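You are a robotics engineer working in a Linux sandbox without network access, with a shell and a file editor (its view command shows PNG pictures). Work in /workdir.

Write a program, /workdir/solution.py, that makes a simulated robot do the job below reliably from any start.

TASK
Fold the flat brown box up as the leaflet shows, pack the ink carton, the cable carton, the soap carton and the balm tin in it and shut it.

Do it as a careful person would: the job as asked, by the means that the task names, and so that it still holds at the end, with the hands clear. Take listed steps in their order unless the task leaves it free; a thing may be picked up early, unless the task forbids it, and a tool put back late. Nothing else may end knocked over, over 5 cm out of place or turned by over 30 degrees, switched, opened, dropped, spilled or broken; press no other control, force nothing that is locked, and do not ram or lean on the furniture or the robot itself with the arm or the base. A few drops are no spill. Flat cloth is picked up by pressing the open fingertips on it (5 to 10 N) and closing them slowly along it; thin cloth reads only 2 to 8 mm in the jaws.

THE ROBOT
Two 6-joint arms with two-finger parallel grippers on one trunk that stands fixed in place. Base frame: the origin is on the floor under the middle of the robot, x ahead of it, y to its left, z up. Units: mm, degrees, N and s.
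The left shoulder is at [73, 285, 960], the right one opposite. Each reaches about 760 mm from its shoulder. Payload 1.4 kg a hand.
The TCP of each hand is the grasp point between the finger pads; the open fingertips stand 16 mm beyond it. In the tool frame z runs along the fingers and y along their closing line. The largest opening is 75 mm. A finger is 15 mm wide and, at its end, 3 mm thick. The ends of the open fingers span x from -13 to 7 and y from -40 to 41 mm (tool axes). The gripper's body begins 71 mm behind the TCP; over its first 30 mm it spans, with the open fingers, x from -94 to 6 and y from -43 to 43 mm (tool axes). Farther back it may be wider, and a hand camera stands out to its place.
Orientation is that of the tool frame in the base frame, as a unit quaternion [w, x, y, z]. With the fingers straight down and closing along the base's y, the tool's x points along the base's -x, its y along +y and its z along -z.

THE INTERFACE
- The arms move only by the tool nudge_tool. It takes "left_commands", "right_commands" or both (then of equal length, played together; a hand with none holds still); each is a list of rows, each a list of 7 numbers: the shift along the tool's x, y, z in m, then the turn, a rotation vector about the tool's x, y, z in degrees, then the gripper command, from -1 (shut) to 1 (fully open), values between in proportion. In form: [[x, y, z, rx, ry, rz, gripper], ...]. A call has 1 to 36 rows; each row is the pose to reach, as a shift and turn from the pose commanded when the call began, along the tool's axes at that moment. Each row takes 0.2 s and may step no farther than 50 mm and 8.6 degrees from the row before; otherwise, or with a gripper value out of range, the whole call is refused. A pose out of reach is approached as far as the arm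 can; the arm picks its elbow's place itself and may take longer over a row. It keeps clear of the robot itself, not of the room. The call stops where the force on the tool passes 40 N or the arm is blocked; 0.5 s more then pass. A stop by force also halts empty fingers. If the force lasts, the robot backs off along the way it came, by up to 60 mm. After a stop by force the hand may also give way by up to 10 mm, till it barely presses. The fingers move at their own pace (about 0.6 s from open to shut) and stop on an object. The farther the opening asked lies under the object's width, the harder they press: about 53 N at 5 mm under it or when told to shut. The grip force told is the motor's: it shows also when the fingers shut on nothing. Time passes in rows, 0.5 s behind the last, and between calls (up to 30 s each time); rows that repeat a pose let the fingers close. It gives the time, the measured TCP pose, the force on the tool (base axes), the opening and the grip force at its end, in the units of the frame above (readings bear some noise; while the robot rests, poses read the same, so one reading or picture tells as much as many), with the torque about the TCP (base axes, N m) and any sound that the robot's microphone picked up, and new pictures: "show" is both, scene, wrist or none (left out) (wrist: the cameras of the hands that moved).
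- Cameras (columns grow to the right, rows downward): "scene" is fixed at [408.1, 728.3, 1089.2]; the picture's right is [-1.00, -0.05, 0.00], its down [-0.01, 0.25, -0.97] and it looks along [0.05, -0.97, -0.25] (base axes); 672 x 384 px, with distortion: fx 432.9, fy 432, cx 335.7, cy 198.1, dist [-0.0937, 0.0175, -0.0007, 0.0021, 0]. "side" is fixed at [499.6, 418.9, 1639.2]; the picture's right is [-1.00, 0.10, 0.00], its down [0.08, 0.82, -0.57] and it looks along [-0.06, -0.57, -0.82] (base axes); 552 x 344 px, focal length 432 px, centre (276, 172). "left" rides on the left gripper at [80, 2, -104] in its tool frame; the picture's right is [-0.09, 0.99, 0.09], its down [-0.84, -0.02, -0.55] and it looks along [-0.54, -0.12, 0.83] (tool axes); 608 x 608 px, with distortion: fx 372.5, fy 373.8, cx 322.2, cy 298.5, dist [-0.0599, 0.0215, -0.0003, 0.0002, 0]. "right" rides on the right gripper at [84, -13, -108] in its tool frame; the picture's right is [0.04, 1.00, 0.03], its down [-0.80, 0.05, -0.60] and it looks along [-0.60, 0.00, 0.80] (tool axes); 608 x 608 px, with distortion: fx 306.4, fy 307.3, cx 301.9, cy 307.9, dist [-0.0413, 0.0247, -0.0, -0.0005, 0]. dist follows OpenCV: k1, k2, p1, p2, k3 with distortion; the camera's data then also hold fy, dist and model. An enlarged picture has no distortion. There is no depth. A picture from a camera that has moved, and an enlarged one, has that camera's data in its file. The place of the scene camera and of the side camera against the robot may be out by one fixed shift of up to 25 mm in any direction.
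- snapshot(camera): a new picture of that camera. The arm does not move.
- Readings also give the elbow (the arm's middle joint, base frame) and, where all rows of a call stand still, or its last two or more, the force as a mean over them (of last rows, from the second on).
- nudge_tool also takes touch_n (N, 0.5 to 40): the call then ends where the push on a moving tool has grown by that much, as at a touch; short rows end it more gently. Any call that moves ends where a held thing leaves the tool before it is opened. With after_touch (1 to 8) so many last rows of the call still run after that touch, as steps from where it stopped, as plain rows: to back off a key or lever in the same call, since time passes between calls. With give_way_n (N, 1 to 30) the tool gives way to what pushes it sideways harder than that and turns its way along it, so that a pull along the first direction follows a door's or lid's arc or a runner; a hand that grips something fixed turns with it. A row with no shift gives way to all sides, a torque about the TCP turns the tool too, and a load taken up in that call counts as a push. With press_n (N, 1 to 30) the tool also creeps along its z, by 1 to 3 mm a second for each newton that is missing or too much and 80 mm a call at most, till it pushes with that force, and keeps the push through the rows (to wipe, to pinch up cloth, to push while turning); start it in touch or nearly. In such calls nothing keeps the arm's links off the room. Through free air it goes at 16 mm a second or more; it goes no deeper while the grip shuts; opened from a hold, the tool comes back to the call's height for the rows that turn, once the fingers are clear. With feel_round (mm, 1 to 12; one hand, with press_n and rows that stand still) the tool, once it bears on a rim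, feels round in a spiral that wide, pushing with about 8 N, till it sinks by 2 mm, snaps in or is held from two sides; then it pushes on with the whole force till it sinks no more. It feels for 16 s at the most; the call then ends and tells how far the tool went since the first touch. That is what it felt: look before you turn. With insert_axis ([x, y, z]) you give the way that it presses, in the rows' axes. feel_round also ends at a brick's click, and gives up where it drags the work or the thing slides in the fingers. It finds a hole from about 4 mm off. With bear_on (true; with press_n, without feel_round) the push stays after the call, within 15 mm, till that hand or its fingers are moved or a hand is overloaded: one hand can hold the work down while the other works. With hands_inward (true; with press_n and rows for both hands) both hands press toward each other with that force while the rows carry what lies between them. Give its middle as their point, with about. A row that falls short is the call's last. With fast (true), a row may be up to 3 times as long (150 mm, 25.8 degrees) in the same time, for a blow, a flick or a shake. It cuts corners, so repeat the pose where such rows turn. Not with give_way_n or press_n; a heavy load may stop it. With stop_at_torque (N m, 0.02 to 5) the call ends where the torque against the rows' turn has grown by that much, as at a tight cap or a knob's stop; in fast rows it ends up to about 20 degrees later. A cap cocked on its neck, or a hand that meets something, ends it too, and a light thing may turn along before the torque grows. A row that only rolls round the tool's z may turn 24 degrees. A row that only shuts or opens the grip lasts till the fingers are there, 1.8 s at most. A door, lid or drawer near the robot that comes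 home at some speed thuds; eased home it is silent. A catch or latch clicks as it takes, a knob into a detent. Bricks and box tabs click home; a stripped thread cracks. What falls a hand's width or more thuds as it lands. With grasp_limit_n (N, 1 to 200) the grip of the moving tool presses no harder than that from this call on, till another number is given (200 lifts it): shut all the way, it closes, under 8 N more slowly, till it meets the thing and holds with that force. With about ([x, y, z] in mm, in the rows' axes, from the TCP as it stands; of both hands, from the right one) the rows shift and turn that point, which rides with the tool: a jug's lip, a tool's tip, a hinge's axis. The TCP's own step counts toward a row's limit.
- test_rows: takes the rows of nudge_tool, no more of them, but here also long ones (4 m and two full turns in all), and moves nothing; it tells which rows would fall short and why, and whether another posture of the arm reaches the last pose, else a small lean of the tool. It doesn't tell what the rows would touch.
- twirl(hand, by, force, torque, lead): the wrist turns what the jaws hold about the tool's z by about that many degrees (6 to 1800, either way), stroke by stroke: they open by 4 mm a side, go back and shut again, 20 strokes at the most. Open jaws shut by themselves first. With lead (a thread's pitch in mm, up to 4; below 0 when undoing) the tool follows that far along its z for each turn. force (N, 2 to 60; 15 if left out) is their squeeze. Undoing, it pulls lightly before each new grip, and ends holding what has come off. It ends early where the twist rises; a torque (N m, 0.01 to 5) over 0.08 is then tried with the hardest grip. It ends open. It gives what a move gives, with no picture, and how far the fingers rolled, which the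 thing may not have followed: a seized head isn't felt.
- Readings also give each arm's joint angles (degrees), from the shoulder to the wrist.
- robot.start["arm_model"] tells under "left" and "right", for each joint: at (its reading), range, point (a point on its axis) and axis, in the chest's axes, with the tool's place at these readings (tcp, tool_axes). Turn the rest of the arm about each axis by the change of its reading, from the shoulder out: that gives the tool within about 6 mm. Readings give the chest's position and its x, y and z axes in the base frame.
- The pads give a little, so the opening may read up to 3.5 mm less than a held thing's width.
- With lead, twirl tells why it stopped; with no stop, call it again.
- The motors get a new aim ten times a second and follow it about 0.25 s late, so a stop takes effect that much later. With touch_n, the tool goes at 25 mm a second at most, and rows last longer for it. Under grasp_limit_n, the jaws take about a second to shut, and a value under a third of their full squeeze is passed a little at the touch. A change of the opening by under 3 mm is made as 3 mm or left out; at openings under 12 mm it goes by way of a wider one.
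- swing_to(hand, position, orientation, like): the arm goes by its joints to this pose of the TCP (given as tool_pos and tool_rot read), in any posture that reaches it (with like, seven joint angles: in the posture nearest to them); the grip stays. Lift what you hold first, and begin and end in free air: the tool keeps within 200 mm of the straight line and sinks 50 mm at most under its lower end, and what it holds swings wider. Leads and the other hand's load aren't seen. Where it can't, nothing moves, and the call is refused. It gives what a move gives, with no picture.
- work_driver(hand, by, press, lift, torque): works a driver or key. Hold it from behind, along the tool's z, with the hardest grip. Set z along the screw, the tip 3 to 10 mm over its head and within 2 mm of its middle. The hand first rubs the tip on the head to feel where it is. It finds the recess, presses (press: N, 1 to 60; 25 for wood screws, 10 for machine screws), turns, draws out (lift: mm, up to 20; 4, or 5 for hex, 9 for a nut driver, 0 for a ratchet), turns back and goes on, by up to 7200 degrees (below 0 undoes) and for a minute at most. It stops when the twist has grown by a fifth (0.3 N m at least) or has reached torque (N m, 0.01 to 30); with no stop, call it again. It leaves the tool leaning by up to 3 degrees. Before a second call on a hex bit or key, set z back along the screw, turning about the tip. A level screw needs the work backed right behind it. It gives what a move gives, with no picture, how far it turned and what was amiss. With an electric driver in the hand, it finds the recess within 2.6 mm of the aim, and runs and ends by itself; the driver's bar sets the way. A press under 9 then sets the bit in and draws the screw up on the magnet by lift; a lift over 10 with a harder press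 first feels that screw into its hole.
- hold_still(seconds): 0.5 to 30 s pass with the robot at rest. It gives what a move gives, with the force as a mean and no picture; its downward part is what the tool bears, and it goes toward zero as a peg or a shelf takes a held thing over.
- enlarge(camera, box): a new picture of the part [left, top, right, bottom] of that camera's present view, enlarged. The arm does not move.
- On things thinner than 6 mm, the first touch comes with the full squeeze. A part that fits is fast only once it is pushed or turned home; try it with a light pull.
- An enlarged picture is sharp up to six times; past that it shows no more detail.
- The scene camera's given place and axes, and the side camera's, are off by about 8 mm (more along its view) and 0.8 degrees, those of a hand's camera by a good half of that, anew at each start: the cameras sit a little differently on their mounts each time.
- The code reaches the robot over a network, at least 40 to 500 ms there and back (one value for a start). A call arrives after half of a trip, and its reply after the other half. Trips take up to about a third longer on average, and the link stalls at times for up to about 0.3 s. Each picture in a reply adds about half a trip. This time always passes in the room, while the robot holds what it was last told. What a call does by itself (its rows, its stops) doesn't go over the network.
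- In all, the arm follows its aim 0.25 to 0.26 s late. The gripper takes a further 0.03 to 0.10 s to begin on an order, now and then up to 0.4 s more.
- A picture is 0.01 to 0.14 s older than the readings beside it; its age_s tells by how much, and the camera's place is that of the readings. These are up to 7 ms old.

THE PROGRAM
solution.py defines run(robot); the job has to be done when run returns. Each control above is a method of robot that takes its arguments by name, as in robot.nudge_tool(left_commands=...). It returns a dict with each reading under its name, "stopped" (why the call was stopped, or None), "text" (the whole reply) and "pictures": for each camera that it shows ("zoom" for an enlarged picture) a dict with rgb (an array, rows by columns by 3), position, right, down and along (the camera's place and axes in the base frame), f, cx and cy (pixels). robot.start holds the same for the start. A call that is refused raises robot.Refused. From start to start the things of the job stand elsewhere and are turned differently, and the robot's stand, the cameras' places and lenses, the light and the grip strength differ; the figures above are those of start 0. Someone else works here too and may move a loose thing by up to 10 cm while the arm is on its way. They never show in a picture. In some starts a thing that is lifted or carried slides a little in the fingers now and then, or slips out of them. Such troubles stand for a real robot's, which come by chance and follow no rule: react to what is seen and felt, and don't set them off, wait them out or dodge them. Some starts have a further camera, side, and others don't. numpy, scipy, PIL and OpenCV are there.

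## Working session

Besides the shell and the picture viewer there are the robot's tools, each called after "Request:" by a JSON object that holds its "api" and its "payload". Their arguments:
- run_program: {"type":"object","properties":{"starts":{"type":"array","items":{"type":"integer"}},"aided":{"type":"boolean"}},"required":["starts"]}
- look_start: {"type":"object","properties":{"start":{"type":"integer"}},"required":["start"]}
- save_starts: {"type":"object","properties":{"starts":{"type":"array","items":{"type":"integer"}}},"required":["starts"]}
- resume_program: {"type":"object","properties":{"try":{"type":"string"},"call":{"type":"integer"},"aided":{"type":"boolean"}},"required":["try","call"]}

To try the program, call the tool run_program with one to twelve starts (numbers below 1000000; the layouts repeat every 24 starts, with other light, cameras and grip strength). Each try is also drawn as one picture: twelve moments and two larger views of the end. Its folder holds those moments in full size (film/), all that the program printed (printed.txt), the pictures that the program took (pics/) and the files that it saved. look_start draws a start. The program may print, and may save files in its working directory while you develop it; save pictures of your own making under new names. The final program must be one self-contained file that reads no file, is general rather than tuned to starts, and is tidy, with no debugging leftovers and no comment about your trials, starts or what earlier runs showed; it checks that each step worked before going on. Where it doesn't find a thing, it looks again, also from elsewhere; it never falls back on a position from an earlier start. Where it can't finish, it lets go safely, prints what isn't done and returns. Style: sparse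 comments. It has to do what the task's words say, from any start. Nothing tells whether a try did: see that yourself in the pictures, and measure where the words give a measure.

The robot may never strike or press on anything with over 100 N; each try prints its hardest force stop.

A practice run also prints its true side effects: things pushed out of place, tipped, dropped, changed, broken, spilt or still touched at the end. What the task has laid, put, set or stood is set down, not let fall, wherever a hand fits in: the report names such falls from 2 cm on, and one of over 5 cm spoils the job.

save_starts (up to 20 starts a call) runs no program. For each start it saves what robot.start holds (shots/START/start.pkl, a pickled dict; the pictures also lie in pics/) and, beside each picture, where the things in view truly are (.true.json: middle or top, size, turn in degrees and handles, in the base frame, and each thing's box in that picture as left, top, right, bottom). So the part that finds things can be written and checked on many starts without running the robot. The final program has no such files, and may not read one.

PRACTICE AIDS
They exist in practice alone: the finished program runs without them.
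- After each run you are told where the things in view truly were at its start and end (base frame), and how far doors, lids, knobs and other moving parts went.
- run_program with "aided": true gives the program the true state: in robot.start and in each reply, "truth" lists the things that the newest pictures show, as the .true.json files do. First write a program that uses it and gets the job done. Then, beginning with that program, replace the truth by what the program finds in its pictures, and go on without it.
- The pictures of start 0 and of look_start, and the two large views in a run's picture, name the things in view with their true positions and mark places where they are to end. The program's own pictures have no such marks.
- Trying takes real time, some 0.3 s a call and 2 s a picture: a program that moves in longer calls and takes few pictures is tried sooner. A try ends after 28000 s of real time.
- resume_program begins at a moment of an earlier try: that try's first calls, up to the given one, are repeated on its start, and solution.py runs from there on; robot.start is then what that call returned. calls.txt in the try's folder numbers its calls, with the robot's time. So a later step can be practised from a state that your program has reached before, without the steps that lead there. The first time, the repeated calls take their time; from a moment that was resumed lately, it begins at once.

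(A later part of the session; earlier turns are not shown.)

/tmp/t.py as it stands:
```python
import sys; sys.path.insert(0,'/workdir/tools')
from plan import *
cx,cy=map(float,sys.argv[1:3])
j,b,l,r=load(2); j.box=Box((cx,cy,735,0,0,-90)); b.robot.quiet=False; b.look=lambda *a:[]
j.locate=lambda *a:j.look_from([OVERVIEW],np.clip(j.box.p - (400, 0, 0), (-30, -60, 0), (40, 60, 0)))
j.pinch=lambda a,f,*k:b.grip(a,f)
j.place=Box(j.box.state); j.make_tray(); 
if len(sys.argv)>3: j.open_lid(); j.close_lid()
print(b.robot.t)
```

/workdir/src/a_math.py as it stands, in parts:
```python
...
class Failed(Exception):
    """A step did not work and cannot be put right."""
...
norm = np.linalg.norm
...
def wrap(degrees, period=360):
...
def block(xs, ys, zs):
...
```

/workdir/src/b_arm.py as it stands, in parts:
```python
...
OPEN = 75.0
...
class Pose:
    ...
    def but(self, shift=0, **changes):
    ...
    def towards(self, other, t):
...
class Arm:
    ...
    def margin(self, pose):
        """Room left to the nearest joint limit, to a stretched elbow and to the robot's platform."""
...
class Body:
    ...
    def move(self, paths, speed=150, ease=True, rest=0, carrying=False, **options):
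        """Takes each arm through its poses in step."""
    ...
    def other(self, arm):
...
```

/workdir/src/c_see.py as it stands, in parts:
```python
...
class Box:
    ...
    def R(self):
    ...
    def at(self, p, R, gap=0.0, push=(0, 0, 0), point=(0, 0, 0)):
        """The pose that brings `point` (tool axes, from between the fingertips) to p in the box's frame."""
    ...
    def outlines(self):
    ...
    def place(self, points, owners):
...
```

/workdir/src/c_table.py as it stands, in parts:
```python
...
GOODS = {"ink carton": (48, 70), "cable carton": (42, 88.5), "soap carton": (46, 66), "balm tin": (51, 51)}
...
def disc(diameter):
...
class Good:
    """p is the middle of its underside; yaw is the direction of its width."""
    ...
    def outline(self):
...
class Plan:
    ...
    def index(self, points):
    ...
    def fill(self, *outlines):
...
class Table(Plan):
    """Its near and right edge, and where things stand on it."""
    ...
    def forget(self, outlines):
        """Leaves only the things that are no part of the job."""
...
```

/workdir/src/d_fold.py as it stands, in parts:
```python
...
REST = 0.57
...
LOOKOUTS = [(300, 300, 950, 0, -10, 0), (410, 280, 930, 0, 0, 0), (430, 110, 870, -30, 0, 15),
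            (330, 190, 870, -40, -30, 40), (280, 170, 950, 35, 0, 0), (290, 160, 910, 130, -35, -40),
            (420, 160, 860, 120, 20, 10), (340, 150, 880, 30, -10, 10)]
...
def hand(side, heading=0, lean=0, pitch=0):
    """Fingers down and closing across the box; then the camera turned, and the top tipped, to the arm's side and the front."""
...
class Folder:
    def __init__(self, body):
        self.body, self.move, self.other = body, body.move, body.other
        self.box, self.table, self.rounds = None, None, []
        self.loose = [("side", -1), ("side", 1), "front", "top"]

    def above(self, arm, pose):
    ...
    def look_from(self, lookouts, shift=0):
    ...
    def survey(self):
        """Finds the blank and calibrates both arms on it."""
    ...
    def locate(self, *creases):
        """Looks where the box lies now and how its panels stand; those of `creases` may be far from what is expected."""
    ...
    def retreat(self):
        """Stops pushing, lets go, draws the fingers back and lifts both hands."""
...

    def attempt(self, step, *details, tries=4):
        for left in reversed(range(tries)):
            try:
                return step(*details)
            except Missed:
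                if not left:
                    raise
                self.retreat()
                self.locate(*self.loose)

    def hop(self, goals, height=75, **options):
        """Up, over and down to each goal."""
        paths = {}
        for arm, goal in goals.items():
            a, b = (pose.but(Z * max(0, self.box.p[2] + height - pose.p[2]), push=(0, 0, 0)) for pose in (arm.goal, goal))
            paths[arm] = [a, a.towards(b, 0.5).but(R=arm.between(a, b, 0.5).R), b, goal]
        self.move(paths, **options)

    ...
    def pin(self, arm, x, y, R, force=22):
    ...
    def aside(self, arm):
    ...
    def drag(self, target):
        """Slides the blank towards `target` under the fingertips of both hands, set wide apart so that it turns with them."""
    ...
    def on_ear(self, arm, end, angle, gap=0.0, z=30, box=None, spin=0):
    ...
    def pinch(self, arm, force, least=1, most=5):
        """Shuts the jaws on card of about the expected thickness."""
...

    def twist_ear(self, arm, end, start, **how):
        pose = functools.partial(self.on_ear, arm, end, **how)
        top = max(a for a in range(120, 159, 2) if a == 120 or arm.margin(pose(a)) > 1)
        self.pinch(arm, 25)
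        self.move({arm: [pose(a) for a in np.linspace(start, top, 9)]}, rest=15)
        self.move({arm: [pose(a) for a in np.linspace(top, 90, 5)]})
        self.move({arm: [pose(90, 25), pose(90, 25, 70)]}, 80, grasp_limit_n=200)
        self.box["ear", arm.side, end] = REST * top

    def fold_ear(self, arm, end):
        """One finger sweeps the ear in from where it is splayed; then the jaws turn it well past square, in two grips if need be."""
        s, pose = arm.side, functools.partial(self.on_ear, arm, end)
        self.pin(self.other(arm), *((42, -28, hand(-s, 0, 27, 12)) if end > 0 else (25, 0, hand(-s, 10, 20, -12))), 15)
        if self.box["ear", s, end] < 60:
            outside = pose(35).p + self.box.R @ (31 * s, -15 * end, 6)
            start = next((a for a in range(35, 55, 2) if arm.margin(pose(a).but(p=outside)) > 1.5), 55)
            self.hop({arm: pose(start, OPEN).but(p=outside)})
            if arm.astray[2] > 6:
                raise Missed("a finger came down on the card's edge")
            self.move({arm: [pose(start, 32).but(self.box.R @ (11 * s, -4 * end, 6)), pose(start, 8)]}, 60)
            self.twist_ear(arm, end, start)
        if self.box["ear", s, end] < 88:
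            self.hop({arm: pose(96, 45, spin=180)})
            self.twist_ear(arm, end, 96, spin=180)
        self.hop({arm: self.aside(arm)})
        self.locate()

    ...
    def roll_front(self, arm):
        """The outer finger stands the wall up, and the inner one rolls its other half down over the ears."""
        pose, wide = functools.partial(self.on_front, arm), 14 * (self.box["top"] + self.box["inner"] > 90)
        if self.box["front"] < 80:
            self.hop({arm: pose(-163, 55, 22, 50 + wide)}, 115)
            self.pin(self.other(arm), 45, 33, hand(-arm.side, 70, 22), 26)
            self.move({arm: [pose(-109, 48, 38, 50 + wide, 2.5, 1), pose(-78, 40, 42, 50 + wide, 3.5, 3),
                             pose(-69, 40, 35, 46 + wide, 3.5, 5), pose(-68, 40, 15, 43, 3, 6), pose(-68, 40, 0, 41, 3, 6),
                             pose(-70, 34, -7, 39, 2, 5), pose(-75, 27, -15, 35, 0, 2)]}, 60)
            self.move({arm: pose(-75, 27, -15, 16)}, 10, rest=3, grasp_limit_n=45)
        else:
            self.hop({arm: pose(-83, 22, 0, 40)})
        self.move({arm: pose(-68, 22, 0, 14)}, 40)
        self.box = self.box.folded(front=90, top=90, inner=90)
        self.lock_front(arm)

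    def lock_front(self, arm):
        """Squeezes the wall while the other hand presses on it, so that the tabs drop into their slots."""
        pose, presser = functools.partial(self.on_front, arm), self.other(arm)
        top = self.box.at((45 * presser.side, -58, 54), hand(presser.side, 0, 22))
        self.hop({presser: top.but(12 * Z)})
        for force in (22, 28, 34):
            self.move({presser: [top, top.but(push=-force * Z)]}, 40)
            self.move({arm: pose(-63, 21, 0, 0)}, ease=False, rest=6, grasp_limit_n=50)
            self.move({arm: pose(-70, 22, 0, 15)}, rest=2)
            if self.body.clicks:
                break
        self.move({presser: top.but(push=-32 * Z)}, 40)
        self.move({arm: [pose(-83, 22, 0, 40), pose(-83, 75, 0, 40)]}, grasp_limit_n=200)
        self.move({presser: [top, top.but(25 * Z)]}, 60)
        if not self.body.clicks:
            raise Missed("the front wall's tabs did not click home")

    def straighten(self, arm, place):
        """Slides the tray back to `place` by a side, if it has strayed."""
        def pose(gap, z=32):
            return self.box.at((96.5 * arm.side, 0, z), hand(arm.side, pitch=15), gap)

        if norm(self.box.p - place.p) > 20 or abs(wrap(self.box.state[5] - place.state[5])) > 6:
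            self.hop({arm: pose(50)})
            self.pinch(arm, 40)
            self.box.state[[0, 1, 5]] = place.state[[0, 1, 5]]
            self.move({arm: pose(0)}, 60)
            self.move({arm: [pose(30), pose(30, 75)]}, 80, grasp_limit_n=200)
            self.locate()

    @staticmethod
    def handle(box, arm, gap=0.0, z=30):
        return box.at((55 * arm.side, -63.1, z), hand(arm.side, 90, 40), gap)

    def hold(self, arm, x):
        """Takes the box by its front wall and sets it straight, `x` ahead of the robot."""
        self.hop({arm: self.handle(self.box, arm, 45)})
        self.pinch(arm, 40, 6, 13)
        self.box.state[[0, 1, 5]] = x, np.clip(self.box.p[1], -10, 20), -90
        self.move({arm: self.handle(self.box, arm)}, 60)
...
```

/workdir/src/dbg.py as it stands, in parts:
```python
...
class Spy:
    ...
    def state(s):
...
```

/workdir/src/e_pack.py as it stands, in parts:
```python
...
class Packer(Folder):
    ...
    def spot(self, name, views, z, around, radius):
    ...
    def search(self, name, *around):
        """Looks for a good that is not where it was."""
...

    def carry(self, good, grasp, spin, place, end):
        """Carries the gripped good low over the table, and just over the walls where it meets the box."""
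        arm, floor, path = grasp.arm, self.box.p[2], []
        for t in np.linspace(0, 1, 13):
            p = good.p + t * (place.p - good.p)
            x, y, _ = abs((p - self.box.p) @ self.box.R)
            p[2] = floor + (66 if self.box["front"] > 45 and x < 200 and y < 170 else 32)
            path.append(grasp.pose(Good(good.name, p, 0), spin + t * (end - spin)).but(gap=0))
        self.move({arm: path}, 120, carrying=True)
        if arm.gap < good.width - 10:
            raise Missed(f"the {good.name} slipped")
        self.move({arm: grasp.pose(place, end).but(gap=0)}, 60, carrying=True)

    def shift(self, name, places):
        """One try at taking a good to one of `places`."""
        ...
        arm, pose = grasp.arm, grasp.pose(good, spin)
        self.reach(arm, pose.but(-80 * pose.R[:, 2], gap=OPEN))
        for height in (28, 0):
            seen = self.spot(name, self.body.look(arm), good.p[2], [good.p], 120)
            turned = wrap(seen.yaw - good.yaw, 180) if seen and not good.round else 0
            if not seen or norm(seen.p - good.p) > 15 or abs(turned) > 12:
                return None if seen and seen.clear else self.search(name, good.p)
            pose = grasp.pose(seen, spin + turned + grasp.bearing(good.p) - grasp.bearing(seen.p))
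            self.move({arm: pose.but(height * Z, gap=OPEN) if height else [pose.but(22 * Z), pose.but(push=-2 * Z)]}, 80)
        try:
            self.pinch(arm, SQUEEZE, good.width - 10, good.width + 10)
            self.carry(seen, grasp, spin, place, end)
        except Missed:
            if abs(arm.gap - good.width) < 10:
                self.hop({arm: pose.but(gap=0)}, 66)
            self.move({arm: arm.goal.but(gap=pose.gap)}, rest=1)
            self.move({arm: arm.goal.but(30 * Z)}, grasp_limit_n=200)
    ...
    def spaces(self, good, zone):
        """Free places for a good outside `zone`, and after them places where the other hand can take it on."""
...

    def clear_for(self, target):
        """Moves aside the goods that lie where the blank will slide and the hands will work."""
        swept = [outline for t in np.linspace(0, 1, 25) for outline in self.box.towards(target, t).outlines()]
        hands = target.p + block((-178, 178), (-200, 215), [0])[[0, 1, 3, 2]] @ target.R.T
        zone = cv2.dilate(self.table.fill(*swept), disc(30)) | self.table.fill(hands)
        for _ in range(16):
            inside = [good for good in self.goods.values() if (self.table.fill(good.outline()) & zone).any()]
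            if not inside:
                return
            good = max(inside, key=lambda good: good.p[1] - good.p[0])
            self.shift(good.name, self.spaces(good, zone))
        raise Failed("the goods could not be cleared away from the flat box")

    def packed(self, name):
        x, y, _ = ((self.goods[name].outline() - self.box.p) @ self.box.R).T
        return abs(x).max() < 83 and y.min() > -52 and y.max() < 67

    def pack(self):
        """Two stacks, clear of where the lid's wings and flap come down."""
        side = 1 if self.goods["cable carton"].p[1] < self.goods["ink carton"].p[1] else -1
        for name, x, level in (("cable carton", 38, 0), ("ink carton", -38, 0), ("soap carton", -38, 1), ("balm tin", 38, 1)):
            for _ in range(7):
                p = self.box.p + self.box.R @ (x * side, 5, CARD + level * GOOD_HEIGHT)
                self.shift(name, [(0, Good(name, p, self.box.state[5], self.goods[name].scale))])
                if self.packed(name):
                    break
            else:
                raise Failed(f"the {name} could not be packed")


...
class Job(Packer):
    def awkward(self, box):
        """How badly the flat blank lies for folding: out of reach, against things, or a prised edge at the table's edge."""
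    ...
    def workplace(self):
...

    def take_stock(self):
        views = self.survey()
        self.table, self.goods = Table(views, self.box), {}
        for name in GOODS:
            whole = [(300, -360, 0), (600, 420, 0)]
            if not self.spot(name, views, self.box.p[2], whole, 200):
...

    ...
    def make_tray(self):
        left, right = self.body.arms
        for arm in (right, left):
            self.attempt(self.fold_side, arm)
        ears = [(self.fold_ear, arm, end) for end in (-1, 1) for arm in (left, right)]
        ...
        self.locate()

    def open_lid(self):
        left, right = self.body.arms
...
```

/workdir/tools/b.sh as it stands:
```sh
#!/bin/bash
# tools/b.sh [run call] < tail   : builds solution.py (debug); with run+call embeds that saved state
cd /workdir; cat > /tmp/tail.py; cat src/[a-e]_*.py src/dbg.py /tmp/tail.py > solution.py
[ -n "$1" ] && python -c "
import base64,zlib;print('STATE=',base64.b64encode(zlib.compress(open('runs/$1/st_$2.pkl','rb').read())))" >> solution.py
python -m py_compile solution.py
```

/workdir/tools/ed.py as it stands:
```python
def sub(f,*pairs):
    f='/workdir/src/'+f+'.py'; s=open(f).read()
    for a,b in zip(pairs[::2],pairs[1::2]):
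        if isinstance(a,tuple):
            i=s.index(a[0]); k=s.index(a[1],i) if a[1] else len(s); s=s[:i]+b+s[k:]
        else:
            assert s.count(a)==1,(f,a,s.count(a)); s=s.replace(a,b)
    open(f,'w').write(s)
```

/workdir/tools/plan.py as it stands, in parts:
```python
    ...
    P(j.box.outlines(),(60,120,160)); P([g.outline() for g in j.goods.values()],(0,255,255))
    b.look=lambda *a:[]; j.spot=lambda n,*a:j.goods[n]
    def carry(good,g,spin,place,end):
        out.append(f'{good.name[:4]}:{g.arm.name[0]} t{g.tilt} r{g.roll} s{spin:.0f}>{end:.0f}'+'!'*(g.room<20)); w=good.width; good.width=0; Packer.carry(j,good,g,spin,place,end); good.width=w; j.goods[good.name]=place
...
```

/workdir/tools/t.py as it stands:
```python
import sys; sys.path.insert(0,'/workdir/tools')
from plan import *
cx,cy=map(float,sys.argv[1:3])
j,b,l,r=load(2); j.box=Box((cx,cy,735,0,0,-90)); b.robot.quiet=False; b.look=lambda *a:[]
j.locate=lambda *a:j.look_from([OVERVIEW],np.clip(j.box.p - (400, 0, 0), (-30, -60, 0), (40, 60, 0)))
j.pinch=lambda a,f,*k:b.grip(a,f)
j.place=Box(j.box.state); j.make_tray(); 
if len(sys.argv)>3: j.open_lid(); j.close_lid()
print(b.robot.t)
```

```bash
cd /workdir; cat > /tmp/e.py <<'E'
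import sys; sys.path.insert(0,'/workdir/tools')
from ed import sub
sub('d_fold',
'''        self.box, self.table, self.rounds = None, None, []
        self.loose = [("side", -1), ("side", 1), "front", "top"]
''','''        self.box, self.table, self.goods, self.rounds, self.loose = None, None, {}, [], []
''',
('    def attempt(self','    def hop('),'''    @contextlib.contextmanager
    def recovering(self):
        try:
            yield
        except Missed:
            self.retreat()
            self.locate(*self.loose)

    def attempt(self, step, *details, remedy=lambda: None):
        for count in range(4):
            with self.recovering() if count < 3 else contextlib.nullcontext():
                if count:
                    remedy()
                return step(*details)

''',
('    def twist_ear(','    def fold_ear('),'''    def ear_range(self, arm, end, **how):
        """The least and the greatest angle from square on to which the wrist can turn an ear."""
        angles = [a for a in range(90, 159, 2) if a == 120 or
                  min(arm.margin(self.on_ear(arm, end, a, z=z, **how)) for z in (30, 75)) > 1.2]
        return angles[0], angles[-1]

    def twist_ear(self, arm, end, start, **how):
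        pose = functools.partial(self.on_ear, arm, end, **how)
        low, top = self.ear_range(arm, end, **how)
        self.pinch(arm, 25)
        self.move({arm: [pose(a) for a in np.linspace(start, top, 9)]}, rest=15)
        self.move({arm: [pose(a) for a in np.linspace(top, low, 5)]})
        self.move({arm: [pose(low, 25), pose(low, 25, 70)]}, 80, grasp_limit_n=200)
        self.box["ear", arm.side, end] = REST * top

''',
'''            self.hop({arm: pose(96, 45, spin=180)})
            self.twist_ear(arm, end, 96, spin=180)
''','''            start = max(96, self.ear_range(arm, end, spin=180)[0])
            self.hop({arm: pose(start, 45, spin=180)})
            self.twist_ear(arm, end, start, spin=180)
''',
'self.pin(self.other(arm), 45, 33, hand(-arm.side, 70, 22), 26)','self.pin(self.other(arm), 45, 30, hand(-arm.side, 65, 25, -3), 26)',
'''        self.hop({presser: top.but(12 * Z)})
''','''        self.hop({presser: self.aside(presser)})
        self.hop({presser: top.but(12 * Z)})
''',
('    def straighten(','    @staticmethod\n    def handle'),'''    def straighten(self, arm, place):
        """Slides the tray back to `place` by a side."""
        def pose(gap, z=32):
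            return self.box.at((96.5 * arm.side, 0, z), hand(arm.side, pitch=15), gap)

        self.hop({arm: pose(50)})
        self.pinch(arm, 40)
        self.box.state[[0, 1, 5]] = place.state[[0, 1, 5]]
        self.move({arm: pose(0)}, 60)
        self.move({arm: [pose(30), pose(30, 75)]}, 80, grasp_limit_n=200)
        self.locate()

''')
sub('e_pack',
('    def carry(','        self.move({arm: path}, 120'),'''    def carry(self, good, grasp, spin, place, end):
        """Carries the gripped good low over the table, round the raised lid and just over the walls."""
        arm, box, path = grasp.arm, self.box, []
        x, y, _ = (good.p - box.p) @ box.R
        corner = (good.p + place.p) / 2
        if box["back"] > 20 and y > 70:
            corner = box.p + box.R @ (np.copysign(max(abs(x), 215), x), 10, 0)
        crowded = cv2.dilate(self.table.taken, disc(90))
        for k, p in enumerate([*np.linspace(good.p, corner, 7)[:-1], *np.linspace(corner, place.p, 7)]):
            x, y, _ = abs((p - box.p) @ box.R)
            high = crowded[self.table.index(p)] or box.state[6:].max() > 20 and x < 200 and y < 170
            p[2] = box.p[2] + (66 if high else 32)
            path.append(grasp.pose(Good(good.name, p, 0), spin + k / 12 * (end - spin)).but(gap=0))
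''',
'''            self.move({arm: pose.but(height * Z, gap=OPEN) if height''','''            if min(arm.margin(pose), arm.margin(pose.but(32 * Z))) < 1:
                return
            self.move({arm: pose.but(height * Z, gap=OPEN) if height''',
('    def clear_for(','    def packed('),'''    def in_the_way(self, target):
        """Where the blank will slide and the hands will work, and the goods that lie there."""
        swept = [outline for t in np.linspace(0, 1, 25) for outline in self.box.towards(target, t).outlines()]
        hands = target.p + block((-178, 178), (-200, 215), [0])[[0, 1, 3, 2]] @ target.R.T
        zone = cv2.dilate(self.table.fill(*swept), disc(30)) | self.table.fill(hands)
        return zone, [good for good in self.goods.values() if (self.table.fill(good.outline()) & zone).any()]

    def clear_for(self, target):
        for _ in range(16):
            zone, goods = self.in_the_way(target)
            if not goods:
                return
            good = max(goods, key=lambda good: good.p[1] - good.p[0])
            with self.recovering():
                self.shift(good.name, self.spaces(good, zone))
        raise Failed("the goods could not be cleared away from the box")

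''',
'''                self.shift(name, [(0, Good(name, p, self.box.state[5], self.goods[name].scale))])
                if self.packed''','''                with self.recovering():
                    self.shift(name, [(0, Good(name, p, self.box.state[5], self.goods[name].scale))])
                    self.locate()
                if self.packed''',
('    def take_stock(','    def open_lid('),'''    def find_goods(self, views):
        for name in GOODS:
            around = [self.goods[name].p] if name in self.goods else [(300, -360, 0), (600, 420, 0)]
            if not self.spot(name, views, self.box.p[2], around, 200):
                self.search(name, *around)

    def take_stock(self):
        views = self.survey()
        self.table = Table(views, self.box)
        self.find_goods(views)
        self.table.forget(self.box.outlines() + [good.outline() for good in self.goods.values()])
        self.place = self.workplace()

    def lay_out(self):
        for count in range(16):
            self.clear_for(self.place)
            if self.awkward(self.box) < self.awkward(self.place) + 3 + count and norm(self.box.p - self.place.p) < 12:
                self.find_goods(self.survey())
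                if not self.in_the_way(self.place)[1]:
                    return
            else:
                with self.recovering():
                    self.drag(self.place)
        raise Failed("the flat box could not be laid straight")

    def make_room(self):
        self.find_goods(self.look_from(LOOKOUTS[:2]))
        self.clear_for(self.place)

    def at_workplace(self, step, *details):
        if norm(self.box.p - self.place.p) > 20 or abs(wrap(self.box.state[5] - self.place.state[5])) > 6:
            if self.box["side", 1] > 60:
                self.straighten(self.body.right, self.place)
            else:
                self.drag(self.place)
        step(*details)

    def make_tray(self):
        left, right = self.body.arms
        self.loose = [("side", -1), ("side", 1), "front", "top"]
        sides = [(self.fold_side, arm) for arm in (right, left)]
        ears = [(self.fold_ear, arm, end) for end in (-1, 1) for arm in (left, right)]
        for step in sides + ears + [(self.tip_forward, right), (self.raise_front, right), (self.roll_front, right)]:
            self.attempt(self.at_workplace, *step, remedy=self.make_room)
        self.locate()

''',
'''        left, right = self.body.arms
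        self.locate()
        if self.box["back"] + self.box["lid"] < 140:''','''        left, right = self.body.arms
        if self.box["back"] + self.box["lid"] < 140:''')
E
python /tmp/e.py && tools/b.sh < tools/full.txt && python /tmp/t.py 407 -20 | grep -E 'twist_ear|front' | cut -c1-70 | tail -42; sed -n 30,60p tools/plan.py
```

```text
32 fold_ear/twist_ear l:24J6 gap 24 body-body Lf:SL=1
33 fold_ear/twist_ear l:39J3 gap 37 body-body Lf:SL=1
34 fold_ear/twist_ear l:38J3 gap 24 body-body Lf:SL=3
35 fold_ear/twist_ear l:39J3 gap 32 j5-fore 
44 fold_ear/twist_ear r:19J6 gap 24 body-body Rf:SR=1
45 fold_ear/twist_ear r:42J3 gap 37 body-body Rf:SR=1
46 fold_ear/twist_ear r:42J3 gap 24 body-body Rf:SR=3
47 fold_ear/twist_ear r:43J3 gap 33 body-body 
56 fold_ear/twist_ear l:1J6 gap 27 body-body Rf:SR=5 Rb:SR=6 Lf:SL=3
57 fold_ear/twist_ear l:7J6 gap 28 body-body Lf:SL=5 Rf:SR=5 Rb:SR=6
58 fold_ear/twist_ear l:19J3 gap 30 fB-body Rf:SR=5 Rb:SR=6
61 fold_ear/twist_ear l:15J6 gap 35 cam-j5 Lf:SL=0 Lf:eBL=0 Rf:SR=5 Rb
62 fold_ear/twist_ear l:2J6 gap 35 cam-j5 Lf:SL=0 Lf:eBL=0 Rf:SR=5 Rb:
63 fold_ear/twist_ear l:2J6 gap 36 cam-j5 Lf:SL=1 Lf:eBL=5 Rf:SR=5 Rb:
72 fold_ear/twist_ear r:3J6 gap 28 body-body Lf:SL=5 Lb:SL=6 Rf:SR=5
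73 fold_ear/twist_ear r:9J6 gap 29 body-body Lf:SL=5 Lb:SL=6 Rf:SR=7
74 fold_ear/twist_ear r:24J3 gap 30 body-fA Lf:SL=5 Lb:SL=6
77 fold_ear/twist_ear r:19J6 gap 31 j5-cam Lf:SL=5 Lb:SL=6 Rf:SR=0 Rf:
78 fold_ear/twist_ear r:7J6 gap 31 j5-cam Lf:SL=5 Lb:SL=6 Rf:SR=0 Rf:e
79 fold_ear/twist_ear r:7J6 gap 32 j5-cam Lf:SL=5 Lb:SL=6 Rf:SR=1 Rf:e
90 raise_front/hop r:18plat  
92 raise_front/pin l:29J3  
93 at_workplace/raise_front r:25plat  Rf:I=1
94 at_workplace/raise_front r:39plat gap 18 body-fB 
95 at_workplace/raise_front r:48J3 gap 20 body-fB 
98 roll_front/hop r:26plat  
100 roll_front/pin l:28J3  Lf:eBL=7
101 at_workplace/roll_front r:25plat gap 12 body-fB Lf:eBL=7 Rf:I=0 Rf
102 at_workplace/roll_front r:38J3 gap 15 body-body Lf:eBL=7 Rf:I=0 Rf
103 at_workplace/roll_front r:41J3 gap 27 body-body Lf:eBL=7 Rf:I=0 Rf
104 lock_front/hop l:26J3 gap 14 body-j5 Rf:F=0 Rf:T=1 Rf:I=4 Rf:eFR=3
105 lock_front/hop l:38J3 gap 30 body-body Rf:F=0 Rf:T=1 Rf:I=4 Rf:eFR
106 roll_front/lock_front l:41J3 gap 26 body-body Lf:F=4 Lf:T=0 Lf:I=2
107 roll_front/lock_front r:47J3 gap 26 body-body Lf:F=4 Lf:T=0 Lf:I=2
108 roll_front/lock_front r:47J3 gap 26 body-body Lf:F=4 Lf:T=0 Lf:I=2
109 roll_front/lock_front l:41J3 gap 26 body-body Lf:F=4 Lf:T=0 Lf:I=2
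110 roll_front/lock_front r:45J3 gap 26 body-fB Lf:F=4 Lf:T=0 Lf:I=2 L
111 roll_front/lock_front l:40J3 gap 20 body-fB Lf:F=4 Lf:T=0 Lf:I=2 L
    j.pull=pull; t0=time.time()
    try:
        t=j.workplace(); P(t.outlines(),(255,160,60)); out.append(f'@{ii(t.p[:2])} aw{j.awkward(t):.0f}'); j.clear_for(t); out.append('|')
        j.box=Box((348,15,t.p[2],0,0,-90,90,90,90,44,10,0,*[90,0,88,88]*2)); j.pack()
    except Failed as e: out.append('FAILED '+str(e)+str([f.name for f in traceback.extract_tb(sys.exc_info()[2])]))
    print(s,'; '.join(out),'%.0fs %.0fs'%(b.robot.t,time.time()-t0)); ims.append(im.transpose(1,0,2)[::-1,::-1].copy())
  mont(ims,4,480)
```

```bash
cd /workdir; timeout 500 python tools/plan.py 0 10 3 | cut -c1-420
```

```text
0 @400,-16 aw0; ink :l t20 r0 s-67>11; cabl:l t20 r0 s-85>-7; soap:r t10 r0 s-7>9; balm:r t20 r0 s0>-39; balm:l t20 r0 s0>5; |; cabl:l t20 r0 s-7>40; FAILED the box was not found again['<module>', 'pack', 'locate'] 136s 5s
10 @400,16 aw0; balm:l t20 r0 s0>-3; soap:r t20 r-15 s89>-13; |; cabl:l t20 r0 s44>40; FAILED the box was not found again['<module>', 'pack', 'locate'] 77s 1s
3 @400,20 aw0; cabl:l t20 r0 s4>-24; soap:l t20 r8 s-89>-37; balm:l t30 r0 s0>-13; |; cabl:l t20 r0 s-24>40; FAILED the box was not found again['<module>', 'pack', 'locate'] 99s 2s
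```

```bash
cd /workdir; sed -i 's/    b.look=lambda \*a:\[\]; j.spot=/    j.locate=lambda *a:j.look_from([OVERVIEW]); b.look=lambda *a:[]; j.spot=/' tools/plan.py; timeout 500 python tools/plan.py 0 10 3 2 5 8 | sed 's/.*|//' | cut -c1-220
```

```text
; cabl:l t20 r0 s-7>40; ink :l t20 r0 s11>48; soap:r t10 r0 s9>-43; balm:l t20 r0 s0>40 207s 5s
; cabl:l t20 r0 s44>40; ink :l t30 r8 s-28>48; soap:r t20 r0 s-13>-43; balm:l t20 r0 s0>40 153s 2s
; cabl:l t20 r0 s-24>40; ink :l t20 r0 s-22>48; soap:l t20 r0 s-37>48; balm:l t20 r0 s0>40 175s 2s
; cabl:l t20 r0 s0>40; ink :r t20 r0 s-73>-43; soap:l t30 r0 s-67>48; balm:r t20 r0 s0>-50 120s 1s
; cabl:l t20 r0 s-7>40; ink :l t20 r0 s14>48; soap:r t20 r0 s-71>-43; balm:r t20 r0 s0>-50 136s 1s
; cabl:l t20 r0 s20>40; ink :r t20 r0 s-64>-43; soap:r t10 r0 s-25>-43; balm:l t20 r0 s0>40 135s 2s
```

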